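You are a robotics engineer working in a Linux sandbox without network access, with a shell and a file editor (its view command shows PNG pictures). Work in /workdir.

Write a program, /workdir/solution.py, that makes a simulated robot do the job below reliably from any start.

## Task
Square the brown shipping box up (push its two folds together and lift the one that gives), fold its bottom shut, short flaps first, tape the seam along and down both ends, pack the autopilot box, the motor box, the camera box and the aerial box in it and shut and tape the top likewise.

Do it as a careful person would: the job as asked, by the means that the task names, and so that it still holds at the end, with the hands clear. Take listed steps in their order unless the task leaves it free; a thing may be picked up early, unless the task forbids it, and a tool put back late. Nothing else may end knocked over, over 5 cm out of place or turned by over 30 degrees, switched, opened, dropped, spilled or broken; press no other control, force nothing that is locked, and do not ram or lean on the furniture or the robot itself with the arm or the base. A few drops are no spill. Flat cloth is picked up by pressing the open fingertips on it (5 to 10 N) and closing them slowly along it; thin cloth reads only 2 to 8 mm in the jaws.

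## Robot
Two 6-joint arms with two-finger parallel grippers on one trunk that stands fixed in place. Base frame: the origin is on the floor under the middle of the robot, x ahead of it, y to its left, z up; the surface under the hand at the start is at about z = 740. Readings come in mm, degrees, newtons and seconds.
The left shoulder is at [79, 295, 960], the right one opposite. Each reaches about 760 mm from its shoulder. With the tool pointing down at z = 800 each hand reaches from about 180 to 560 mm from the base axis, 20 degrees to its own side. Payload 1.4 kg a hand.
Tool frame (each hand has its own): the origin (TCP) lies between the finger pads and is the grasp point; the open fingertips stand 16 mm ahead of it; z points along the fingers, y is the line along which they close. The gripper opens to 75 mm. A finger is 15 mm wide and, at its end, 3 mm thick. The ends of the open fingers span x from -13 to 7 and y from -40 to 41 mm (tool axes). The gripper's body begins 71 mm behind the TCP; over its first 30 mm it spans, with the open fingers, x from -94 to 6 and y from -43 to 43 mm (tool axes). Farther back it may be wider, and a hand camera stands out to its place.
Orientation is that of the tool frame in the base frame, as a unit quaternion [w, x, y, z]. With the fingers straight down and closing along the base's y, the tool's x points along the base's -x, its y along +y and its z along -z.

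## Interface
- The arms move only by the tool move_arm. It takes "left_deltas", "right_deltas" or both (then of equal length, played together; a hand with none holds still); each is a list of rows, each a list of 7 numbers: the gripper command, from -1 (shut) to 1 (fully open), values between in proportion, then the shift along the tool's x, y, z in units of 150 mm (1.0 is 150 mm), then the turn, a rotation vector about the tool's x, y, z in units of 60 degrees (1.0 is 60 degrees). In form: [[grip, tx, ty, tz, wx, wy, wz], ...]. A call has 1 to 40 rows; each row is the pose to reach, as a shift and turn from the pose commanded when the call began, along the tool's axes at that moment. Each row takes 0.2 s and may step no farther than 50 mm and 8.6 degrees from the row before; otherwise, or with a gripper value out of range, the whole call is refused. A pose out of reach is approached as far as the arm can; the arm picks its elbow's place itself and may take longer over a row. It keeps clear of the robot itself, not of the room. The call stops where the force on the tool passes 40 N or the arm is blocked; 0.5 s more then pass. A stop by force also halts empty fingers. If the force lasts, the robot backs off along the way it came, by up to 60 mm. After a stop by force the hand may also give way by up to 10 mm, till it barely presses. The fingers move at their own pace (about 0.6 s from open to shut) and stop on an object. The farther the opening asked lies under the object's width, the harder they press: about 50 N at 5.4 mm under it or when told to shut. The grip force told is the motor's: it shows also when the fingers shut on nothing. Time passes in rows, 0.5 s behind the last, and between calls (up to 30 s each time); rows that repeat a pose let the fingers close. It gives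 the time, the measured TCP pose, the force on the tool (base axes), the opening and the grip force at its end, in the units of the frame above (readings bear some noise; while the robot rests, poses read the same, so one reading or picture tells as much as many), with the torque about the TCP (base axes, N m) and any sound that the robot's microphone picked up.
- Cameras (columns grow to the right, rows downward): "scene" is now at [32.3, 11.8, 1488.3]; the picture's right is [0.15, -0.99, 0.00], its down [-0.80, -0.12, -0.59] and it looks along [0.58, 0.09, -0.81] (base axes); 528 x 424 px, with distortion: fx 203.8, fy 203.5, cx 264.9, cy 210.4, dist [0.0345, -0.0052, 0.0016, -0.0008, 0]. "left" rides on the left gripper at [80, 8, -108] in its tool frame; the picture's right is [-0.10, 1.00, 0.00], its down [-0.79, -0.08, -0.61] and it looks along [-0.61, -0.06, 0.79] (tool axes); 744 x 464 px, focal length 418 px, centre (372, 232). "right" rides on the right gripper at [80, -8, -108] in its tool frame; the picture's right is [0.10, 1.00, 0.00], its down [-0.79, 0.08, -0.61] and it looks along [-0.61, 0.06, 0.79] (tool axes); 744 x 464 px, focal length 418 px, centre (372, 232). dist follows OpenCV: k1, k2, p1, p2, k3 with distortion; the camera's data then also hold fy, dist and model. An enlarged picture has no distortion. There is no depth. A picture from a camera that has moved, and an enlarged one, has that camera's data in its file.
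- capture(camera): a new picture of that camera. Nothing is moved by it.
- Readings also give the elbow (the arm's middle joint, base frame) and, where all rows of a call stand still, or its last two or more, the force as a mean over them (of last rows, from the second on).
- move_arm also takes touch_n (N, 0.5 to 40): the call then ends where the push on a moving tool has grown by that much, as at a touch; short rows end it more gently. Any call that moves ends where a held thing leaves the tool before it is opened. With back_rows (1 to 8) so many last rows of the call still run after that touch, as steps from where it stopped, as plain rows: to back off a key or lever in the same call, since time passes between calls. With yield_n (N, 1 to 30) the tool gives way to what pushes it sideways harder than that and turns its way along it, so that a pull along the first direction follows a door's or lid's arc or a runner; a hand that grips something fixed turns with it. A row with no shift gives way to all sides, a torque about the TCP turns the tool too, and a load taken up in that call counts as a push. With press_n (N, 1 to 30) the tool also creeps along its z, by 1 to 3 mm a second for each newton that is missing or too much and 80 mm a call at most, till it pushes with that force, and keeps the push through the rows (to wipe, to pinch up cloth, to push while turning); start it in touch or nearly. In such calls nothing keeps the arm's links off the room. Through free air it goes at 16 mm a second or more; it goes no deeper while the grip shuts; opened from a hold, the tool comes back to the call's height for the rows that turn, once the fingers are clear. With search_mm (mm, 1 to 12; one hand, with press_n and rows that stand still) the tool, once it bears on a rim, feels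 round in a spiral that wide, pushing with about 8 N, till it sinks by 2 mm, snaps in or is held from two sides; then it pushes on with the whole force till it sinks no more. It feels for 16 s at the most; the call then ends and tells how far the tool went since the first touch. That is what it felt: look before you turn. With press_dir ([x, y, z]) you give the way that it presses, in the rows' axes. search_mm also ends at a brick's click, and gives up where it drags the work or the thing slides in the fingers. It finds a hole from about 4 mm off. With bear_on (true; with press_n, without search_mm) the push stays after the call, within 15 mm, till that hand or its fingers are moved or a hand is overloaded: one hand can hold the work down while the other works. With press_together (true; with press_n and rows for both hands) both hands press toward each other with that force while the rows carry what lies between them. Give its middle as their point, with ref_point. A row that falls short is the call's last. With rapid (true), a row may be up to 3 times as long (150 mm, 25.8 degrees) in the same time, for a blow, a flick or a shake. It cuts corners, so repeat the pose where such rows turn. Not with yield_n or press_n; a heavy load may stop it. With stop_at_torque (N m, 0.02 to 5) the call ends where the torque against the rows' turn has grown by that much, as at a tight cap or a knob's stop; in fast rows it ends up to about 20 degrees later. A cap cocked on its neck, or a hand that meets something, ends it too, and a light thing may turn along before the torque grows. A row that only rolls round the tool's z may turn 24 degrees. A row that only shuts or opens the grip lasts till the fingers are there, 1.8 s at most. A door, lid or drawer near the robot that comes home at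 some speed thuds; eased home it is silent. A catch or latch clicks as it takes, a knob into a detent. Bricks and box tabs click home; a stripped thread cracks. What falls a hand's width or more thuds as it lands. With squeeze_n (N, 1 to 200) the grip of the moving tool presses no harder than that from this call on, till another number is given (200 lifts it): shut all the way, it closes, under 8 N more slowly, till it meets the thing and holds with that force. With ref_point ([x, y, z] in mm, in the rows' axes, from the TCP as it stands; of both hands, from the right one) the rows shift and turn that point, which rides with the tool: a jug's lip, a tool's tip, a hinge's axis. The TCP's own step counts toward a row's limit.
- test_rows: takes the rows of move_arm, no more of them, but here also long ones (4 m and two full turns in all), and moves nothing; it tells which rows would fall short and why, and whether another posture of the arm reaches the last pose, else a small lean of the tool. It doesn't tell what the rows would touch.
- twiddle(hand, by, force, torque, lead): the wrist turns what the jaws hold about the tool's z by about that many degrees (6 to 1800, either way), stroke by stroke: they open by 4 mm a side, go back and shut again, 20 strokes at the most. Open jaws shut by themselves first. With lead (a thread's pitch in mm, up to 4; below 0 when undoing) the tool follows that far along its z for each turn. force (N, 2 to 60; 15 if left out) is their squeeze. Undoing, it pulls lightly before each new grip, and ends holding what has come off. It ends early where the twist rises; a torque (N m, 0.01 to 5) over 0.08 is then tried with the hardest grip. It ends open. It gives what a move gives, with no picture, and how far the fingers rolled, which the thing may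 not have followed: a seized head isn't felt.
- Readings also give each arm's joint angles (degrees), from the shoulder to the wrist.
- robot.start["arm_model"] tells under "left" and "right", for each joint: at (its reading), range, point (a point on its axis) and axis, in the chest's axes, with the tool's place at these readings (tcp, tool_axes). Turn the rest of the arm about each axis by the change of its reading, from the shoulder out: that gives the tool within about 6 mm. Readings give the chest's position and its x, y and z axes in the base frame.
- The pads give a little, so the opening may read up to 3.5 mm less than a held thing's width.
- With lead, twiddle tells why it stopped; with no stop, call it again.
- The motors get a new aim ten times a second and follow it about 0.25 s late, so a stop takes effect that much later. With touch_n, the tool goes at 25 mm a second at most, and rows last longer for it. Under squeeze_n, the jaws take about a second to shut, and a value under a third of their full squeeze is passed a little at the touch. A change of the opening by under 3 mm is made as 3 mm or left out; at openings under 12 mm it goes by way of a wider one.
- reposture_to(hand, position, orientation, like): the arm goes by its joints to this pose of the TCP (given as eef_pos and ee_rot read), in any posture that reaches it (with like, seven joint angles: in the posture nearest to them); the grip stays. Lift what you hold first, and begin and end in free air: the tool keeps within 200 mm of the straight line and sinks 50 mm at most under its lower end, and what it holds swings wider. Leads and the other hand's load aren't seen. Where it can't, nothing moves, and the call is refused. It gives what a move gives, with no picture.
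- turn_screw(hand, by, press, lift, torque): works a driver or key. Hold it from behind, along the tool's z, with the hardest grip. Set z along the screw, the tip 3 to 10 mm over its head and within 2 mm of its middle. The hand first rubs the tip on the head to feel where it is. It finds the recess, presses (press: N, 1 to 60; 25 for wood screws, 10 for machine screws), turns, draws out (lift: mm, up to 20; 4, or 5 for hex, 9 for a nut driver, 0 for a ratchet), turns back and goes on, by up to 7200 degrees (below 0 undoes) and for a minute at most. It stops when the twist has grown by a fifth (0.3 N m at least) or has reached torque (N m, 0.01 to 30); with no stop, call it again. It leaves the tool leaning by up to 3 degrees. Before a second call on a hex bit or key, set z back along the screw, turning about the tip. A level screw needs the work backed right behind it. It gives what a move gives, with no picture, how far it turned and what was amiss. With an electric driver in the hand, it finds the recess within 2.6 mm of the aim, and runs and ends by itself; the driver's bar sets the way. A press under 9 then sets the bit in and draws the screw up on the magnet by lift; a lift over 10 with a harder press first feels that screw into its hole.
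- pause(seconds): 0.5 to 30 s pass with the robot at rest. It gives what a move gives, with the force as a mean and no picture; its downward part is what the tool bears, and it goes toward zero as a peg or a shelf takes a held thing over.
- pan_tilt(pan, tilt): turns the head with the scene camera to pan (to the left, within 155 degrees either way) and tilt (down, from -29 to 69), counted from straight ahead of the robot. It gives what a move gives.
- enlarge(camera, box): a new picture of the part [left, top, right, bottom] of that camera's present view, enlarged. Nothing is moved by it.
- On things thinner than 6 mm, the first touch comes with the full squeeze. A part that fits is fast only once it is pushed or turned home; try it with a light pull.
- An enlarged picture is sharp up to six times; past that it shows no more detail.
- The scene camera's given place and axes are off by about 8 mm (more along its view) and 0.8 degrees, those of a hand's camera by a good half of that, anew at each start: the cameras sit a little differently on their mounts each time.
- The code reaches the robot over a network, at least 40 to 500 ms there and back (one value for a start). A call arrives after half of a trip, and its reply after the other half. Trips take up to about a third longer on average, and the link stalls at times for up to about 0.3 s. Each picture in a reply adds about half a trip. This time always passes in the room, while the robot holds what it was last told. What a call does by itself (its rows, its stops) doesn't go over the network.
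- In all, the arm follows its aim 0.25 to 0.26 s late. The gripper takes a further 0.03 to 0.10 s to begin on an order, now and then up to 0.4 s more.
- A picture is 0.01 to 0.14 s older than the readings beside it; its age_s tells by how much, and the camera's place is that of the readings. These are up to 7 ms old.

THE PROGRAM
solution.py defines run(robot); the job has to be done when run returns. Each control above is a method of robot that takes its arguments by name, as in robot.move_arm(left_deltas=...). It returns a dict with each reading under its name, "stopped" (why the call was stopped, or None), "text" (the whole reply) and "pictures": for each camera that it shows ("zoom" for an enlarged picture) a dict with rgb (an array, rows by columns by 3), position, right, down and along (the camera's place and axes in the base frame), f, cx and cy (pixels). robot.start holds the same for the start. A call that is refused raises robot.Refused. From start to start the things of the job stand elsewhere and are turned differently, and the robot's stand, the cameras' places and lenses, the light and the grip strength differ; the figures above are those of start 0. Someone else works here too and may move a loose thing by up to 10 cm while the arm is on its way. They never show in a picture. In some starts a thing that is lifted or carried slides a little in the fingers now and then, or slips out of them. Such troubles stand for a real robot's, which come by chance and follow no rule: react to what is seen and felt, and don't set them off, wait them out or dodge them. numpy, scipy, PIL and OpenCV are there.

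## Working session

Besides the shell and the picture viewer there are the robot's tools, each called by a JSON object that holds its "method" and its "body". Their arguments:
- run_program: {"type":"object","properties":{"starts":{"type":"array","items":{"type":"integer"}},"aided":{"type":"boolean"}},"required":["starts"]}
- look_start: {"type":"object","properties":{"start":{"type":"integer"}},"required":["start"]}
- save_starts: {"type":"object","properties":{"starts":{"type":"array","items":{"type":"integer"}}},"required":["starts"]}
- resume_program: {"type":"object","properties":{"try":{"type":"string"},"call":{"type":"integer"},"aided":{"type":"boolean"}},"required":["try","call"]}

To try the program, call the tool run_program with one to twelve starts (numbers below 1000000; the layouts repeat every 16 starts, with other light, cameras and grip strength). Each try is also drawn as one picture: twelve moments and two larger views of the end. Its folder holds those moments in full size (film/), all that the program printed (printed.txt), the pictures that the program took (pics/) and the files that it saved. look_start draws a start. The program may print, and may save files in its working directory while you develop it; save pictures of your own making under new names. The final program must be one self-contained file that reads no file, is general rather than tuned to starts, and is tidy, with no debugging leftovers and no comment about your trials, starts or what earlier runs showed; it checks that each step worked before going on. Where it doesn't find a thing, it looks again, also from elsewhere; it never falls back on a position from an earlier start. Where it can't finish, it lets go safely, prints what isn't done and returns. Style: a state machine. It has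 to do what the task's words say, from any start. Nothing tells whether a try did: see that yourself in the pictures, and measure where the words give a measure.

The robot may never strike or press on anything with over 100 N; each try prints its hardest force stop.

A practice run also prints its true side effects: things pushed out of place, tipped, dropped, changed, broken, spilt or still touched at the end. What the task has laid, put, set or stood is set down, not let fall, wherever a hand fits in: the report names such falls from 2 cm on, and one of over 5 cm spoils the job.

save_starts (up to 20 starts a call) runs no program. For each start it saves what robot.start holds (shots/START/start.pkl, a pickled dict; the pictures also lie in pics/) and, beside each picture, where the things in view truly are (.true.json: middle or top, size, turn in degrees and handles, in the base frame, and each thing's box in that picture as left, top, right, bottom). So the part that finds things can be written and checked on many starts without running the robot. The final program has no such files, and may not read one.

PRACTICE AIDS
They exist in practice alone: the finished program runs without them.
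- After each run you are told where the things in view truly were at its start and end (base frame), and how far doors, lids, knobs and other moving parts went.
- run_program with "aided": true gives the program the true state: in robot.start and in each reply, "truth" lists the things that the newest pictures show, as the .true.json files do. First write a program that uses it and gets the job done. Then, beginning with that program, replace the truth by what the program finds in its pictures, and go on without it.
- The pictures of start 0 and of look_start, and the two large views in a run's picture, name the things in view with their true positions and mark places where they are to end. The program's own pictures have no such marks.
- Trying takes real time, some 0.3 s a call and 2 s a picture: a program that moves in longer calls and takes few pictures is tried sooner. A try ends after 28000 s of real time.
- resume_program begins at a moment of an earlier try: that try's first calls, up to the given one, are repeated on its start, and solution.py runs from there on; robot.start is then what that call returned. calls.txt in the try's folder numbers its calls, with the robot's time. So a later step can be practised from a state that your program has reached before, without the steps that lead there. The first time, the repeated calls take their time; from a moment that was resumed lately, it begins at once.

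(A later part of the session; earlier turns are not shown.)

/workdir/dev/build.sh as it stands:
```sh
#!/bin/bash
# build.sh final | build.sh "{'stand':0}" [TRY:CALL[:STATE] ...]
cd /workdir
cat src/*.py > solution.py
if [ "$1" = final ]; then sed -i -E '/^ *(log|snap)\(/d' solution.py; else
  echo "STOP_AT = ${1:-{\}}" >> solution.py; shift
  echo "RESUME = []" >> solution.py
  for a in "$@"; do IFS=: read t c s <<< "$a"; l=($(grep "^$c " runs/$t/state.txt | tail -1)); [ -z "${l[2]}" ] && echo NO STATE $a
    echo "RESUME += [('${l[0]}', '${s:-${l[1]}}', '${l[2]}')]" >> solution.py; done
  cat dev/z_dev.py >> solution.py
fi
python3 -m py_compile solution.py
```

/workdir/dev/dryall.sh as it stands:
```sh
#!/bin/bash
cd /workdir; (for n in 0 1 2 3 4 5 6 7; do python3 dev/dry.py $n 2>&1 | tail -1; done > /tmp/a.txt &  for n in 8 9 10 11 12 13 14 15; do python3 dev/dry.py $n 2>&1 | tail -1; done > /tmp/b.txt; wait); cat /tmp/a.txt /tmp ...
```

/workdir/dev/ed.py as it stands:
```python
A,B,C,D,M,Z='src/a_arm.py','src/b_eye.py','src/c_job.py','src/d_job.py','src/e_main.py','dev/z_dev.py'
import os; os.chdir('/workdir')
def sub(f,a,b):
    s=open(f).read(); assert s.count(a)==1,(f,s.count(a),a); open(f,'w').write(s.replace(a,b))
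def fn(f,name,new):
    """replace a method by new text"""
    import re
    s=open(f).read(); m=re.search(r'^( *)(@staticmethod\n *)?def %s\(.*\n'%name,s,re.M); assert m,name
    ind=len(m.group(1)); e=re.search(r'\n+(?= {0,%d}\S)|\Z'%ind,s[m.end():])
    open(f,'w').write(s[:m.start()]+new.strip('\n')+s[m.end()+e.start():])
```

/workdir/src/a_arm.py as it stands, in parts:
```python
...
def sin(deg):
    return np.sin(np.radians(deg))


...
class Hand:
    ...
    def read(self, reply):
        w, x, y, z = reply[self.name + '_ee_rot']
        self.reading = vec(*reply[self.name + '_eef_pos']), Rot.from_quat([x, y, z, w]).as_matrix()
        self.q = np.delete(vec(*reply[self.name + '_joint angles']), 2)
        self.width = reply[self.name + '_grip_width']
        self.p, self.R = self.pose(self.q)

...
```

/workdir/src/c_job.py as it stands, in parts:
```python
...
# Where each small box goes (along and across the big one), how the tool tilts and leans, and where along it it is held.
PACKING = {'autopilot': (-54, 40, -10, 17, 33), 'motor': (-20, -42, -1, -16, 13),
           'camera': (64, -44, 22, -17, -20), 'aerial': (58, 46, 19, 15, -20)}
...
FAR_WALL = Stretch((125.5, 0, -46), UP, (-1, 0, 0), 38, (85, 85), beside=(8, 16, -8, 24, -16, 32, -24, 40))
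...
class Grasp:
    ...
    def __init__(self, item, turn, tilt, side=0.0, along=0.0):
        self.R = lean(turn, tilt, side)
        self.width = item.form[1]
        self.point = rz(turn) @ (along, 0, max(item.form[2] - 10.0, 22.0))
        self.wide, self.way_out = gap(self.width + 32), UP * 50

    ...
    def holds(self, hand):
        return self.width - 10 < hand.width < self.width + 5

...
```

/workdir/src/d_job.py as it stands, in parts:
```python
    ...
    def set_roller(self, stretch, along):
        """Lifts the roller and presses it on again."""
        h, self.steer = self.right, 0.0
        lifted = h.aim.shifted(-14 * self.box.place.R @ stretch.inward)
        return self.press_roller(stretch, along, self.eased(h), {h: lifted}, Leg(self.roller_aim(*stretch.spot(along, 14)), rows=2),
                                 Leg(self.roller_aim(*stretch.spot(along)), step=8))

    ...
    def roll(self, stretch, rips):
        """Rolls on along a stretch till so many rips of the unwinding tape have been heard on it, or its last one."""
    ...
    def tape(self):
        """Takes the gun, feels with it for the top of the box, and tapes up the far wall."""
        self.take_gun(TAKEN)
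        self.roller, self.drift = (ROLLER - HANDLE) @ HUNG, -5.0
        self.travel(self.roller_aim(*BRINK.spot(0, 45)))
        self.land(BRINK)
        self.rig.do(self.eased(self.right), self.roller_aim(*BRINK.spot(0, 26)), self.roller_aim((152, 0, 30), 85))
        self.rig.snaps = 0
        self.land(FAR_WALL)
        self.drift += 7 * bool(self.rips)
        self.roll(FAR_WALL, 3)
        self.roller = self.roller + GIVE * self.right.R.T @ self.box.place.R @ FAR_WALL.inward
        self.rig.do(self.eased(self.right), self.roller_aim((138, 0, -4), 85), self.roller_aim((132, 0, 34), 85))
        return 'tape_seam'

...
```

{"method": "resume_program", "body": {"try": "093_start32", "call": 386, "aided": true}}

```text
start 32: the program ran to its end; ended at 775 s after 87 calls; force stops 0; side effects: spares board is still touched; picture: runs/094_start32/film.png
truly, at the start (base frame, mm): brown shipping box middle [480.0, -45.0, 742.0], turned -90.0 degrees; autopilot box middle [521.0, 154.0, 755.0], turned -159.0 degrees; brown shipping box inside top [435.0, -45.0, 818.0], turned -90.0 degrees; motor box middle [712.0, 251.0, 760.0], turned 121.0 degrees; camera box middle [673.0, 111.0, 757.0], turned 44.0 degrees; aerial box middle [602.0, 276.0, 755.0], turned -121.0 degrees; brown shipping box front bottom flap middle [391.0, -45.0, 742.0], turned to 0.0 degrees (shut 90.0, open 0.0); brown shipping box left bottom flap middle [395.0, -10.0, 748.0], turned to 0.0 degrees (shut 90.0, open 0.0); brown shipping box back bottom flap middle [391.0, -195.0, 751.0], turned to 0.0 degrees (shut 90.0, open 0.0); brown shipping box left wall middle [480.0, -10.0, 748.0], turned to 2.0 degrees (shut 90.0, open 0.0); brown shipping box right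 bottom flap middle [395.0, -230.0, 744.0], turned to -0.0 degrees (shut 90.0, open 0.0); brown shipping box back wall middle [480.0, -195.0, 751.0], turned to 178.0 degrees (shut 90.0, open 0.0); brown shipping box left top flap middle [565.0, -10.0, 748.0], turned to 0.0 degrees (shut 90.0, open 0.0); brown shipping box front top flap middle [569.0, -45.0, 742.0], turned to 0.0 degrees (shut 90.0, open 0.0); brown shipping box back top flap middle [569.0, -195.0, 751.0], turned to 0.0 degrees (shut 90.0, open 0.0)
truly, at the end (base frame, mm): brown shipping box middle [460.0, 13.0, 792.0], turned -83.0 degrees; autopilot box middle [396.0, 50.0, 933.0], turned -89.0 degrees; brown shipping box inside top [384.0, 4.0, 748.0], turned -83.0 degrees; motor box middle [712.0, 251.0, 760.0], turned 121.0 degrees; camera box middle [391.0, 365.0, 757.0], turned -90.0 degrees; aerial box middle [602.0, 276.0, 755.0], turned -121.0 degrees; brown shipping box front top flap middle [461.0, 13.0, 881.0], turned to -1.2 degrees (shut 90.0, open 0.0); brown shipping box back top flap middle [307.0, -10.0, 881.0], turned to -1.3 degrees (shut 90.0, open 0.0); brown shipping box left top flap middle [370.0, 112.0, 877.0], turned to 0.5 degrees (shut 90.0, open 0.0); brown shipping box right top flap middle [398.0, -109.0, 877.0], turned to -0.1 degrees (shut 90.0, open 0.0); brown shipping box left wall middle [370.0, 113.0, 792.0], turned to 88.5 degrees (shut 90.0, open 0.0); brown shipping box back wall middle [308.0, -10.0, 792.0], turned to 91.5 degrees (shut 90.0, open 0.0); brown shipping box right wall middle [398.0, -109.0, 792.0], turned to 88.5 degrees (shut 90.0, open 0.0); brown shipping box front bottom flap middle [422.0, 8.0, 742.0], turned to 90.1 degrees (shut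 90.0, open 0.0); brown shipping box left bottom flap middle [376.0, 75.0, 746.0], turned to 89.8 degrees (shut 90.0, open 0.0); brown shipping box back bottom flap middle [346.0, -5.0, 742.0], turned to 90.0 degrees (shut 90.0, open 0.0)
truly, parts that move: brown shipping box front bottom flap turns from 90 (shut) to 0 (open) degrees: 0 at the start, -1.1 to 90.5 on the way, 90.1 at the end; brown shipping box left bottom flap turns from 90 (shut) to 0 (open) degrees: 0 at the start, -0.1 to 153.7 on the way, 89.8 at the end; brown shipping box back bottom flap turns from 90 (shut) to 0 (open) degrees: 0 at the start, 0 to 90.4 on the way, 90 at the end; brown shipping box left wall turns from 90 (shut) to 0 (open) degrees: 2 at the start, 2 to 135 on the way, 88.5 at the end; brown shipping box right bottom flap turns from 90 (shut) to 0 (open) degrees: -0 at the start, -0.1 to 155 on the way, 89.8 at the end; brown shipping box back wall turns from 90 (shut) to 0 (open) degrees: 178 at the start, 45 to 178 on the way, 91.5 at the end; brown shipping box left top flap turns from 90 (shut) to 0 (open) degrees: 0 at the start, 0 to 1.1 on the way, 0.5 at the end; brown shipping box front top flap turns from 90 (shut) to 0 (open) degrees: 0 at the start, -8.1 to 6.2 on the way, -1.2 at the end
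```

```bash
cd /workdir; grep -E "^(UP|VAR|!!)" runs/094_start32/log.txt | sed 's/back_b=90//;s/front_b=90//;s/left_b=90//;s/right_b=90//;s/array//g' | cut -c1-200
```

```text
VAR -54 40 -10 17 bias [0 0.2 0.3 -0.3 -0.1 0 ]
UP 44 e [0 1 3] dq [0.1 -0.4 0.1 -0.1 0.6 0.4] lead [0.6 0.4 -0.3] lee 11 item (([-55., 39., 74]), 18) B (([0., 77., 52]), 90)   leftW=88  
UP 32 e [-1 0 2] dq [0.1 -0.4 0.5 -0.2 0.6 0.4] lead [0.6 0.4 -0.3] lee 12 item (([-56., 38., 61]), 18) B (([0., 77., 52]), 90)   leftW=88  
UP 24 e [-1 0 2] dq [0.1 -0.7 0.9 -0.6 0.6 0.4] lead [0.6 0.4 -0.3] lee 12 item (([-57., 38., 53]), 18) B (([0., 77., 52]), 90)   leftW=88  
UP 16 e [-2 -1 1] dq [0.1 -0.4 0.7 -0.2 0.6 0.4] lead [0.6 0.4 -0.3] lee 12 item (([-57., 37., 44]), 18) B (([0., 77., 52]), 90)   leftW=88  
UP 8 e [2 2 7] dq [0.1 -0.9 0.3 -0.4 0.6 0.5] lead [0.6 0.4 -0.3] lee 12 item (([-53., 41., 42]), 19) B (([0., 77., 52]), 90)   leftW=88  
UP -3 e [7 6 15] dq [0.2 -1.8 -0.1 -0.5 0.6 0.5] lead [0.6 0.4 -0.3] lee 12 item (([-49., 45., 39]), 20) B (([3., 82., 52]), 90)   leftW=88  
VAR -44 30 -10 17 bias [0.1 0.4 0.1 -0.1 0 0 ]
UP 44 e [0 0 -1] dq [0 -0.4 0.9 -0.9 -0.1 0.1] lead [0.6 0.4 -0.3] lee 11 item (([-46., 28., 70]), 17) B (([0., 77., 52]), 90)   leftW=88  
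UP 32 e [1 -1 0] dq [0.1 -0.5 0.9 -0.9 -0.1 0.1] lead [0.6 0.4 -0.3] lee 11 item (([-46., 28., 59]), 17) B (([0., 77., 52]), 90)   leftW=88  
UP 24 e [1 -1 0] dq [0.1 -0.6 0.9 -0.8 -0.1 0.2] lead [0.6 0.4 -0.3] lee 11 item (([-46., 28., 51]), 17) B (([0., 77., 52]), 90)   leftW=88  
UP 16 e [1 0 1] dq [0.1 -0.6 0.9 -0.9 -0.1 0.2] lead [0.6 0.4 -0.3] lee 11 item (([-45., 28., 43]), 18) B (([0., 77., 52]), 90)   leftW=88  
UP 8 e [4 2 7] dq [0.2 -1 0.3 -0.7 0.1 0.3] lead [0.6 0.4 -0.3] lee 11 item (([-42., 31., 41]), 18) B (([0., 75., 52]), 90)   leftW=88  
UP -3 e [10 7 15] dq [0.2 -1.8 -0.3 -1 0 0.3] lead [0.6 0.4 -0.3] lee 12 item (([-36., 36., 38]), 20) B (([1., 72., 53]), 90)   leftW=88  
VAR -54 10 -10 0 bias [-0.2 0.2 0.3 -0.5 0.1 0 ]
UP 44 e [0 0 1] dq [0.1 -0.6 0.8 -0.6 0.2 0.3] lead [0.6 0.4 -0.3] lee 4 item (([-53., 13., 64]), 1) B (([0., 76., 52]), 90)   leftW=88  
UP 32 e [0 1 1] dq [0.1 -0.3 0.3 -0.3 0.2 0.3] lead [0.6 0.4 -0.3] lee 5 item (([-53., 14., 53]), 1) B (([0., 76., 52]), 90)   leftW=88  
UP 24 e [3 3 5] dq [0.1 -0.6 -0.3 -0.4 0.2 0.3] lead [0.6 0.4 -0.3] lee 5 item (([-50., 16., 48]), 2) B (([0., 76., 52]), 90)   leftW=88  
UP 16 e [8 6 9] dq [0.2 -1.1 -0.4 -1 0.2 0.3] lead [0.6 0.4 -0.3] lee 5 item (([-46., 19., 44]), 3) B (([0., 77., 52]), 89)   leftW=88  
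UP 8 e [13 11 13] dq [0.2 -1.9 -0.3 -2 0.2 0.3] lead [0.6 0.4 -0.3] lee 5 item (([-41., 24., 39]), 5) B (([0., 77., 53]), 89)   leftW=88  
UP -3 e [18 15 21] dq [0.2 -2.7 -0.7 -2.2 0.2 0.4] lead [0.6 0.4 -0.3] lee 5 item (([-37., 28., 36]), 6) B (([1., 77., 54]), 88)   leftW=88  
VAR -64 30 -10 17 bias [0 0.5 0 0.2 -0.1 0 ]
UP 44 e [0 -2 0] dq [0.1 0 0 0.4 -0.2 0 ] lead [0.6 0.4 -0.3] lee 12 item (([-64., 27., 71]), 17) B (([-4., 76., 52]), 90)   leftW=88  
UP 32 e [0 -2 0] dq [0.1 0 -0.2 0.4 -0.2 0 ] lead [0.6 0.4 -0.3] lee 13 item (([-64., 26., 59]), 17) B (([-4., 76., 52]), 90)   leftW=88  
UP 24 e [0 -2 0] dq [0.1 0.1 -0.2 0.5 -0.2 0 ] lead [0.6 0.4 -0.3] lee 13 item (([-64., 26., 50]), 17) B (([-4., 76., 52]), 90)   leftW=88  
UP 16 e [2 -2 1] dq [0.2 -0.1 -0.1 0.2 -0.2 0 ] lead [0.6 0.4 -0.3] lee 13 item (([-63., 26., 44]), 17) B (([-4., 76., 52]), 90)   leftW=88  
UP 8 e [6 2 7] dq [0.1 -0.8 -0.3 -0.2 -0.2 0 ] lead [0.6 0.4 -0.3] lee 13 item (([-59., 30., 41]), 18) B (([-4., 75., 52]), 90)   leftW=88  
UP -3 e [13 6 13] dq [0.3 -1.5 -0.5 -1.2 -0.1 0.1] lead [0.6 0.4 -0.3] lee 14 item (([-52., 35., 36]), 19) B (([-3., 72., 53]), 90)   leftW=88  
```

```bash
cd /workdir && python3 - <<'E'
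exec(open('/workdir/dev/ed.py').read())
sub(C,"{'autopilot': (-54, 40, -10, 17, 33), 'motor': (-20, -42, -1, -16, 13),","{'autopilot': (-47, 40, -3, 17, 33), 'motor': (-11, -40, 6, -15, 16),")
sub(C,"        self.width = item.form[1]\n","        self.width, self.skew = item.form[1], 24 * abs(sin(side))\n")
sub(C,"hand.width < self.width + 5","hand.width < self.width + self.skew + 5")
E
for d in runs/0[6-9]*; do n=$(grep -c "left the tool" $d/printed.txt 2>/dev/null); [ "$n" != 0 ] && [ -n "$n" ] && echo $(basename $d) $(grep "left the tool" $d/printed.txt | sed -E 's/: a move.*row ([0-9]+) \((l|r).*/:\2\1/' | tr '\n' ' '); done; ls runs | grep -E "^0(8[5-9]|9)" | tr '\n' ' '
```

```text
067_start2 swivel:l5
081_start19 tape_end:r40
082_start19 <run_path>.Trouble:r5
086_start32 ready_gun:r7 tape:r13
086_start34 tape:r4
086_start38 ready_gun:r1
086_start43 pack:l6 pack:l6
090_start32 pack:l5
093_start203 clear:l3 clear:l5 tape:r4
085_start19 085_start21 085_start23 085_start24 085_start26 085_start28 086_start32 086_start33 086_start34 086_start36 086_start37 086_start38 086_start41 086_start43 087_start26 087_start32 087_start33 087_start34 087_start37 087_start41 088_start34 089_start1 090_start26 090_start32 090_start33 090_start34 090_start37 090_start41 091_start203 091_start205 091_start206 091_start207 091_start208 091_start212 092_start12 092_start4 093_start203 093_start208 093_start212 093_start32 094_start32 
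```

```bash
cd /workdir && for r in 086_start43 090_start32 093_start203; do echo == $r; grep -B3 -A9 "left the tool; the.*STOP\|STOP.*left the tool" runs/$r/log.txt | cut -c1-150 | sed -E 's/ +/ /g' | head -40; done
```

```text
== 086_start43
 .pick:1144 #505 t742 L[552 274 757] e[1 0 3] r0 F[-1 0 1] w75 
 .pick:1147 #507 t746 L[550 273 751] e[-1 -1 -3] r0 F[2 1 2] w54 
 .pick:1153 #508 t748 L[551 272 802] e[0 -2 -2] r0 F[-1 1 -1] w54 
 .pack:1806 #509 t751 L[577 268 998] e[0 0 0] r0 F[-2 0 -1] w23 STOP stopped in row 6 (left hand): the held thing left the tool; the commanded pose is
!! Trouble a move was stopped: stopped in row 6 (left hand): the held thing left the tool; the commanded pose is now the measured one [('pack', 1806),
== let_go #509 t751
 .relax:1842 #510 t752 L[579 267 999] e[2 -1 1] r1 F[4 1 1] w0 R[289 -410 1061] e[-1 0 0] r0 F[-2 1 -1] w0 
 .draw_back:1848 #511 t753 L[557 269 1060] e[0 0 1] r0 F[-6 0 -4] w0 
== pack #511 t753
 .withdraw:883 #512 t757 L[164 498 978] e[-1 -1 1] r0 F[1 2 2] w0 
 see #513 shipping ok [0.84] (398 14 -90) [104 0 0 0] err(-3 -3 2) 
 see #514 motor ok [0.93, 0.94] (600 263 -1) err(-1 3 4) 
 .pick:1141 #515 t762 L[612 262 809] e[4 -1 3] r0 F[-7 2 0] w75 
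--
 .pick:1144 #532 t790 L[464 246 755] e[0 0 1] r0 F[0 0 2] w75 
 .pick:1147 #533 t793 L[463 247 753] e[-1 1 -1] r1 F[-1 -1 1] w50 
 .pick:1153 #534 t794 L[463 246 806] e[0 0 2] r1 F[0 0 -2] w50 
 .pack:1806 #535 t797 L[490 195 964] e[0 0 0] r0 F[-1 1 -1] w24 STOP stopped in row 6 (left hand): the held thing left the tool; the commanded pose is
!! Trouble a move was stopped: stopped in row 6 (left hand): the held thing left the tool; the commanded pose is now the measured one [('pack', 1806),
== let_go #535 t797
 .relax:1842 #536 t798 L[492 196 965] e[2 1 1] r0 F[-3 1 -1] w0 R[288 -412 1062] e[-1 -1 0] r0 F[0 1 -1] w0 
 .draw_back:1848 #537 t800 L[475 203 1025] e[1 0 -1] r1 F[0 -1 -1] w0 
== pack #537 t800
 .withdraw:883 #538 t804 L[165 498 975] e[-1 -1 -1] r1 F[0 0 1] w0 
 see #539 shipping ok [0.84] (398 14 -90) [104 0 0 0] err(-3 -3 2) 
 see #540 motor ok [0.87, 0.88] (482 256 -109) err(5 6 -44) 
 .pick:1141 #541 t810 L[478 243 805] e[0 0 1] r0 F[-3 2 1] w75 
== 090_start32
 .pick:1155 #455 t803 L[350 384 750] e[1 -1 0] r0 F[-1 0 2] w75 
 .pick:1158 #456 t807 L[349 383 748] e[0 -2 -2] r0 F[1 1 2] w45 
 .pick:1164 #457 t808 L[351 383 802] e[2 -2 2] r0 F[1 0 -2] w45 
 .pack:1844 #458 t810 L[413 346 882] e[0 0 0] r0 F[-3 0 -1] w33 STOP stopped in row 5 (left hand): the held thing left the tool; the commanded pose is
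!! Trouble a move was stopped: stopped in row 5 (left hand): the held thing left the tool; the commanded pose is now the measured one [('pack', 1844),
== let_go #458 t810
 .relax:1880 #459 t812 L[413 346 882] e[0 0 0] r0 F[0 2 0] w0 R[85 -519 975] e[0 0 0] r0 F[1 0 0] w0 
 .draw_back:1888 #460 t814 L[405 365 941] e[0 2 -2] r1 F[0 -1 -2] w0 
== pack #460 t814
 .withdraw:892 #461 t819 L[158 509 979] e[-1 -2 1] r0 F[2 3 2] w0 R[87 -522 974] e[1 0 -1] r1 F[0 2 0] w0 
 see #462 shipping ok [0.78, 0.78] (391 20 -88) [104 0 0 0] err(-4 0 2) 
 see #463 camera ok [0.89, 0.89] (394 425 -138) err(9 17 29) 
 .pick:1152 #464 t823 L[383 415 800] e[-1 0 0] r0 F[0 0 2] w75 
== 093_start203
 hand #46 aerial [0.96] vs scene (-2 -2 -2) err(-1 0 0)
 .pick:1219 #47 t54 L[617 155 750] e[2 -2 4] r0 F[2 0 4] w68 
 .pick:1222 #50 t60 L[613 156 746] e[-2 -1 -1] r0 F[0 1 3] w40 
 .pick:1229 #51 t61 L[615 156 788] e[0 0 0] r0 F[-2 0 -2] w37 STOP stopped in row 3 (left hand): the held thing left the tool; the commanded pose is n
!! Trouble a move was stopped: stopped in row 3 (left hand): the held thing left the tool; the commanded pose is now the measured one [('clear', 1252)
== let_go #51 t61
 .relax:1945 #52 t62 L[616 155 788] e[0 -1 0] r0 F[0 0 -1] w37 R[91 -516 974] e[0 0 0] r0 F[0 0 -1] w0 
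 .draw_back:1953 #53 t63 L[617 154 819] e[2 -2 1] r1 F[0 -1 -1] w37 
 .put:1234 #54 t64 L[620 156 804] e[4 -2 8] r1 F[3 -1 0] w37 
 .put:1235 #55 t66 L[624 156 761] e[8 -2 16] r2 F[0 -1 1] w37 
 .put:1238 #56 t68 L[615 159 791] e[-1 1 -6] r1 F[-4 1 -1] w60 
== clear #56 t68
 .withdraw:943 #57 t73 L[165 499 975] e[-1 1 0] r0 F[1 1 0] w60 
--
 .pick:1219 #109 t173 L[652 -5 757] e[-2 -1 -3] r0 F[-6 3 1] w75 
 .pick:1222 #111 t177 L[654 -5 759] e[0 -1 -1] r0 F[-2 0 0] w54 
 .pick:1229 #112 t178 L[658 -6 815] e[5 -2 5] r1 F[1 0 -2] w54 
 .put:1234 #113 t182 L[645 103 818] e[0 0 0] r0 F[-2 0 0] w25 STOP stopped in row 5 (left hand): the held thing left the tool; the commanded pose is n
!! Trouble a move was stopped: stopped in row 5 (left hand): the held thing left the tool; the commanded pose is now the measured one [('clear', 1252)
== let_go #113 t182
 .relax:1945 #114 t183 L[648 103 820] e[3 0 2] r1 F[-8 1 -1] w0 R[91 -516 974] e[0 0 0] r0 F[0 0 0] w0 
 .draw_back:1953 #115 t184 L[622 125 867] e[0 1 -5] r0 F[6 -1 -1] w0 
== clear #115 t184
 .withdraw:943 #116 t190 L[165 498 976] e[-1 0 1] r0 F[2 3 1] w0 
 see #117 autopilot ok [0.95] (459 265 -90) err(-2 2 0) 
 see #118 motor ok [0.95] (664 55 45) err(0 0 0) 
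 see #119 camera ok [0.99] (369 258 -91) err(-2 2 -1) 
--
 see #271 tape NO [0.85] (474 -436 57) err(2 -6 2) 
 .take_gun:1663 #272 t503 R[466 -478 755] e[1 2 2] r0 F[-2 1 0] w60 
 .take_gun:1666 #274 t506 R[466 -478 752] e[1 2 -1] r0 F[0 1 2] w22 
 .take_gun:1673 #275 t508 R[478 -475 812] e[0 0 0] r0 F[1 0 0] w0 STOP stopped in row 4 (right hand): the held thing left the tool; the commanded pose
!! Trouble a move was stopped: stopped in row 4 (right hand): the held thing left the tool; the commanded pose is now the measured one [('tape', 1816)
== let_go #275 t508
 .relax:1945 #276 t510 L[421 -23 936] e[0 0 1] r0 F[0 0 2] w45 R[486 -468 825] e[8 8 13] r4 F[-1 0 -2] w0 
 .draw_back:1953 #278 t512 L[385 6 969] e[-9 9 -17] r5 F[0 0 -3] w45 
 .draw_back:1953 #279 t514 R[469 -484 873] e[-1 2 -2] r1 F[-1 0 -2] w0 
== ready_gun #279 t514
 .withdraw:943 #280 t517 R[90 -516 975] e[-1 1 0] r0 F[1 -3 1] w0 
 see #281 tape ok [0.86] (481 -448 62) 
```

```bash
cd /workdir && cat dev/tp.py; for r in 086 087 089 090; do python3 dev/tp.py $r; done | sed -E 's/S .*\| N/N/' | cut -c1-110
```

```text
import glob,re,sys
for f in sorted(glob.glob('/workdir/runs/%s*/log.txt'%sys.argv[1])):
    st=None; cur=[]; tag=f.split('/')[-2][4:]
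    for l in open(f):
        m=re.match(r'== (\w+)',l)
        if m:
            st=m[1]
            if st=='tape': cur=['W']; d=None
            elif st=='tape_seam': cur.append('| S')
            elif st=='tape_end': cur.append('| N')
            elif cur and st not in('check_tape',): print(tag,' '.join(cur)); cur=[]
        elif cur:
            m=re.search(r'roll #\d+ s(-?\d+).* d(-?\d+?)(?:[+-]\d+|0) y(-?\d+) F.*?(!.*)?$',l)
            if m and m[2]!=d: d=m[2]; cur.append('d'+d)
            if m and m[4]: cur.append(m[1]+('X' if 'snap' in m[4] else ''))
            elif 'snap' in l and '!' in l: cur.append('X')
            if m: y=m[3]
            if ' near ' in l: cur.append('y'+y)
            if 'gun in tool' in l: cur.append(re.search(r'centre (\[.*?\]) handle (\[.*?\])',l).expand(r'\1\2'))
            if 'taped' in l: t=l.split()[1]; cur.append('ok' if set(t)<=set('789') else t)
    if cur: print(tag,' '.join(cur))
start32 W d-5 d3 d11 3 d22 12 35 | N d30 d38 d14 d46 d6 d54
start32 W
start34 W
start36 W d-5 d3 6 d14 12 35 | N -1 5 23 y-3 [44 10 2][-50 -7 -1] X ok
start36 W d-5 d3 d11 0 d22 14 32 | N 1 3 26 y-9 [45 13 3][-49 -4 -2] X ok
start38 W d-5 d3 d11 2 d22 13 30 | N -5 4 25 y-1 [46 12 2][-47 -5 -3] X ok
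start38 W d-5 d3 d11 1 d22 13 30 | N 1 5 28 y-5 [52 15 4][-42 -3 1] X ok
start41 W d-5 d3 d11 3 d22 12 39 | N d30 d38 d14 d46 d6
start41 W d-5 d3 d11 1 d22 12 32 | N d30 d38 d14 d46
start41 W d-5 d3 d11 3 d22 14 33 | N d30 d38 d14 d46
start41 W d-5 d3 d11 d-13 d19 4 d30 15 32 | N 0 7 27 y-2 [45 10 6][-48 -6 -1] X ok
start43 W d-5 d3 -1 d14 15 35 | N d22 d30 d6 -2 d-5 3 23 y8 [58 11 -3][-35 -8 -4] X ok
start43 W d-5 d3 d11 2 d22 12 37 | N d30 d38 d14 2 d3 23 y-7 [56 14 -2][-37 -4 -4] X ok
start26 W d-5 d3 8 d14 13 38 | N -2 6 24 y0 [49 10 -5][-45 -10 -8] X ok
start32 W d-5 d3 2 d14 13 35 | N 0 6 23 y0 [48 12 -2][-45 -8 -7] X ok
start34 W d-5 d3 d11 3 d22 11 32 | N
start34 W d-5 d3 3 d14 11 33 | N -3
start34 W d-5 d3 d11 d-13 d19 d-21 d27 d-29 3 d-40 d-32 d-24 d-48 d-16 d-56 d-8 d-64 d0 33 d11 | N -1
start37 W d-5 d3 d11 6 d22 10 32 | N -1 7 23 y-4 [51 12 1][-43 -8 -4] X ok
start41 W d-5 d3 d11 5 d22 13 33 | N -2 6 25 y-2 [46 9 1][-48 -6 -4] X ok
start26 W d-5 d3 d11 3 d22 12 38 | N -3 4 25 y1 [49 11 0][-44 -10 -5] X ok
start26 W d-5 d3 d11 6 d22 12 35 | N -3 6 25 y-7 [49 12 -2][-44 -8 -7] X ok
start32 W d-5 1 d2 11 35 | N -3 5 23 y-1 [47 12 -2][-46 -8 0] X ok
start33 W d-5 -1 d2 11 32 | N 0 4 23 y-5 [49 13 -3][-45 -5 0] X ok
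start33 W d-5 d3 d11 0 d22 14 31 | N 1 3 23 y-8 [48 15 1][-45 -3 -4] X ok
start34 W d-5 d3 d11 d-13 d19 d-21 9 d-32 34 | N -1 10 29 y-4 [50 11 -15][-42 -6 1] X ok
start34 W d-5 d3 d11 6 d22 14 39 | N -5 3 22 y-11 [57 12 1][-37 -4 -3] X ok
start37 W d-5 d3 7 d14 10 32 | N 0 6 25 y-7 [52 12 -1][-41 -7 -7] X ok
start37 W d-5 d3 d11 0 d22 10 36 | N -1 5 26 y-12 [53 14 0][-40 -5 -6] X ok
start41 W d-5 d3 d11 5 d22 11 35 | N -3 4 28 y-4 [48 11 1][-45 -6 -4] X ok
start41 W d-5 d3 d11 2 d22 9 30 | N -1 6 26 y-9 [50 13 1][-44 -4 -5] X ok
```

```bash
cd /workdir && python3 - <<'E'
exec(open('/workdir/dev/ed.py').read())
sub(D,"""        self.roll(FAR_WALL, 3)
""","""        self.roll(FAR_WALL, 1)
        self.rips += self.set_roller(FAR_WALL, -7)
        self.roll(FAR_WALL, 3)
""")
sub(D,'feels with it for the top of the box, and tapes up the far wall."""','feels with it for the top of the box, and tapes up the far wall from as low as the tape takes."""')
E
dev/build.sh "{}" && SEED=1 Z=1 dev/dryall.sh 2>&1 | cut -c1-150 | tail -20; dev/build.sh "{'!':12}"
```

```text
0 cpu11 t823 c4 d2 p6 finish 
1 cpu11 t852 c5 d3 p5 finish 
2 cpu10 t836 c5 d2 p5 finish 
3 cpu12 t836 c5 d2 p6 finish 
4 cpu9 t803 c3 d2 p6 finish 
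5 cpu10 t813 c3 d2 p6 finish 
6 cpu10 t833 c5 d2 p5 finish 
7 cpu11 t836 c4 d2 p6 finish 
8 cpu10 t781 c2 d2 p6 finish 
9 cpu11 t854 c5 d2 p6 finish 
10 cpu10 t814 c4 d3 p5 finish 
11 cpu10 t833 c5 d2 p5 finish 
12 cpu9 t759 c2 d2 p5 finish 
13 cpu10 t829 c3 d2 p7 finish 
14 cpu9 t837 c4 d2 p6 finish 
15 cpu11 t818 c4 d2 p6 finish 
```

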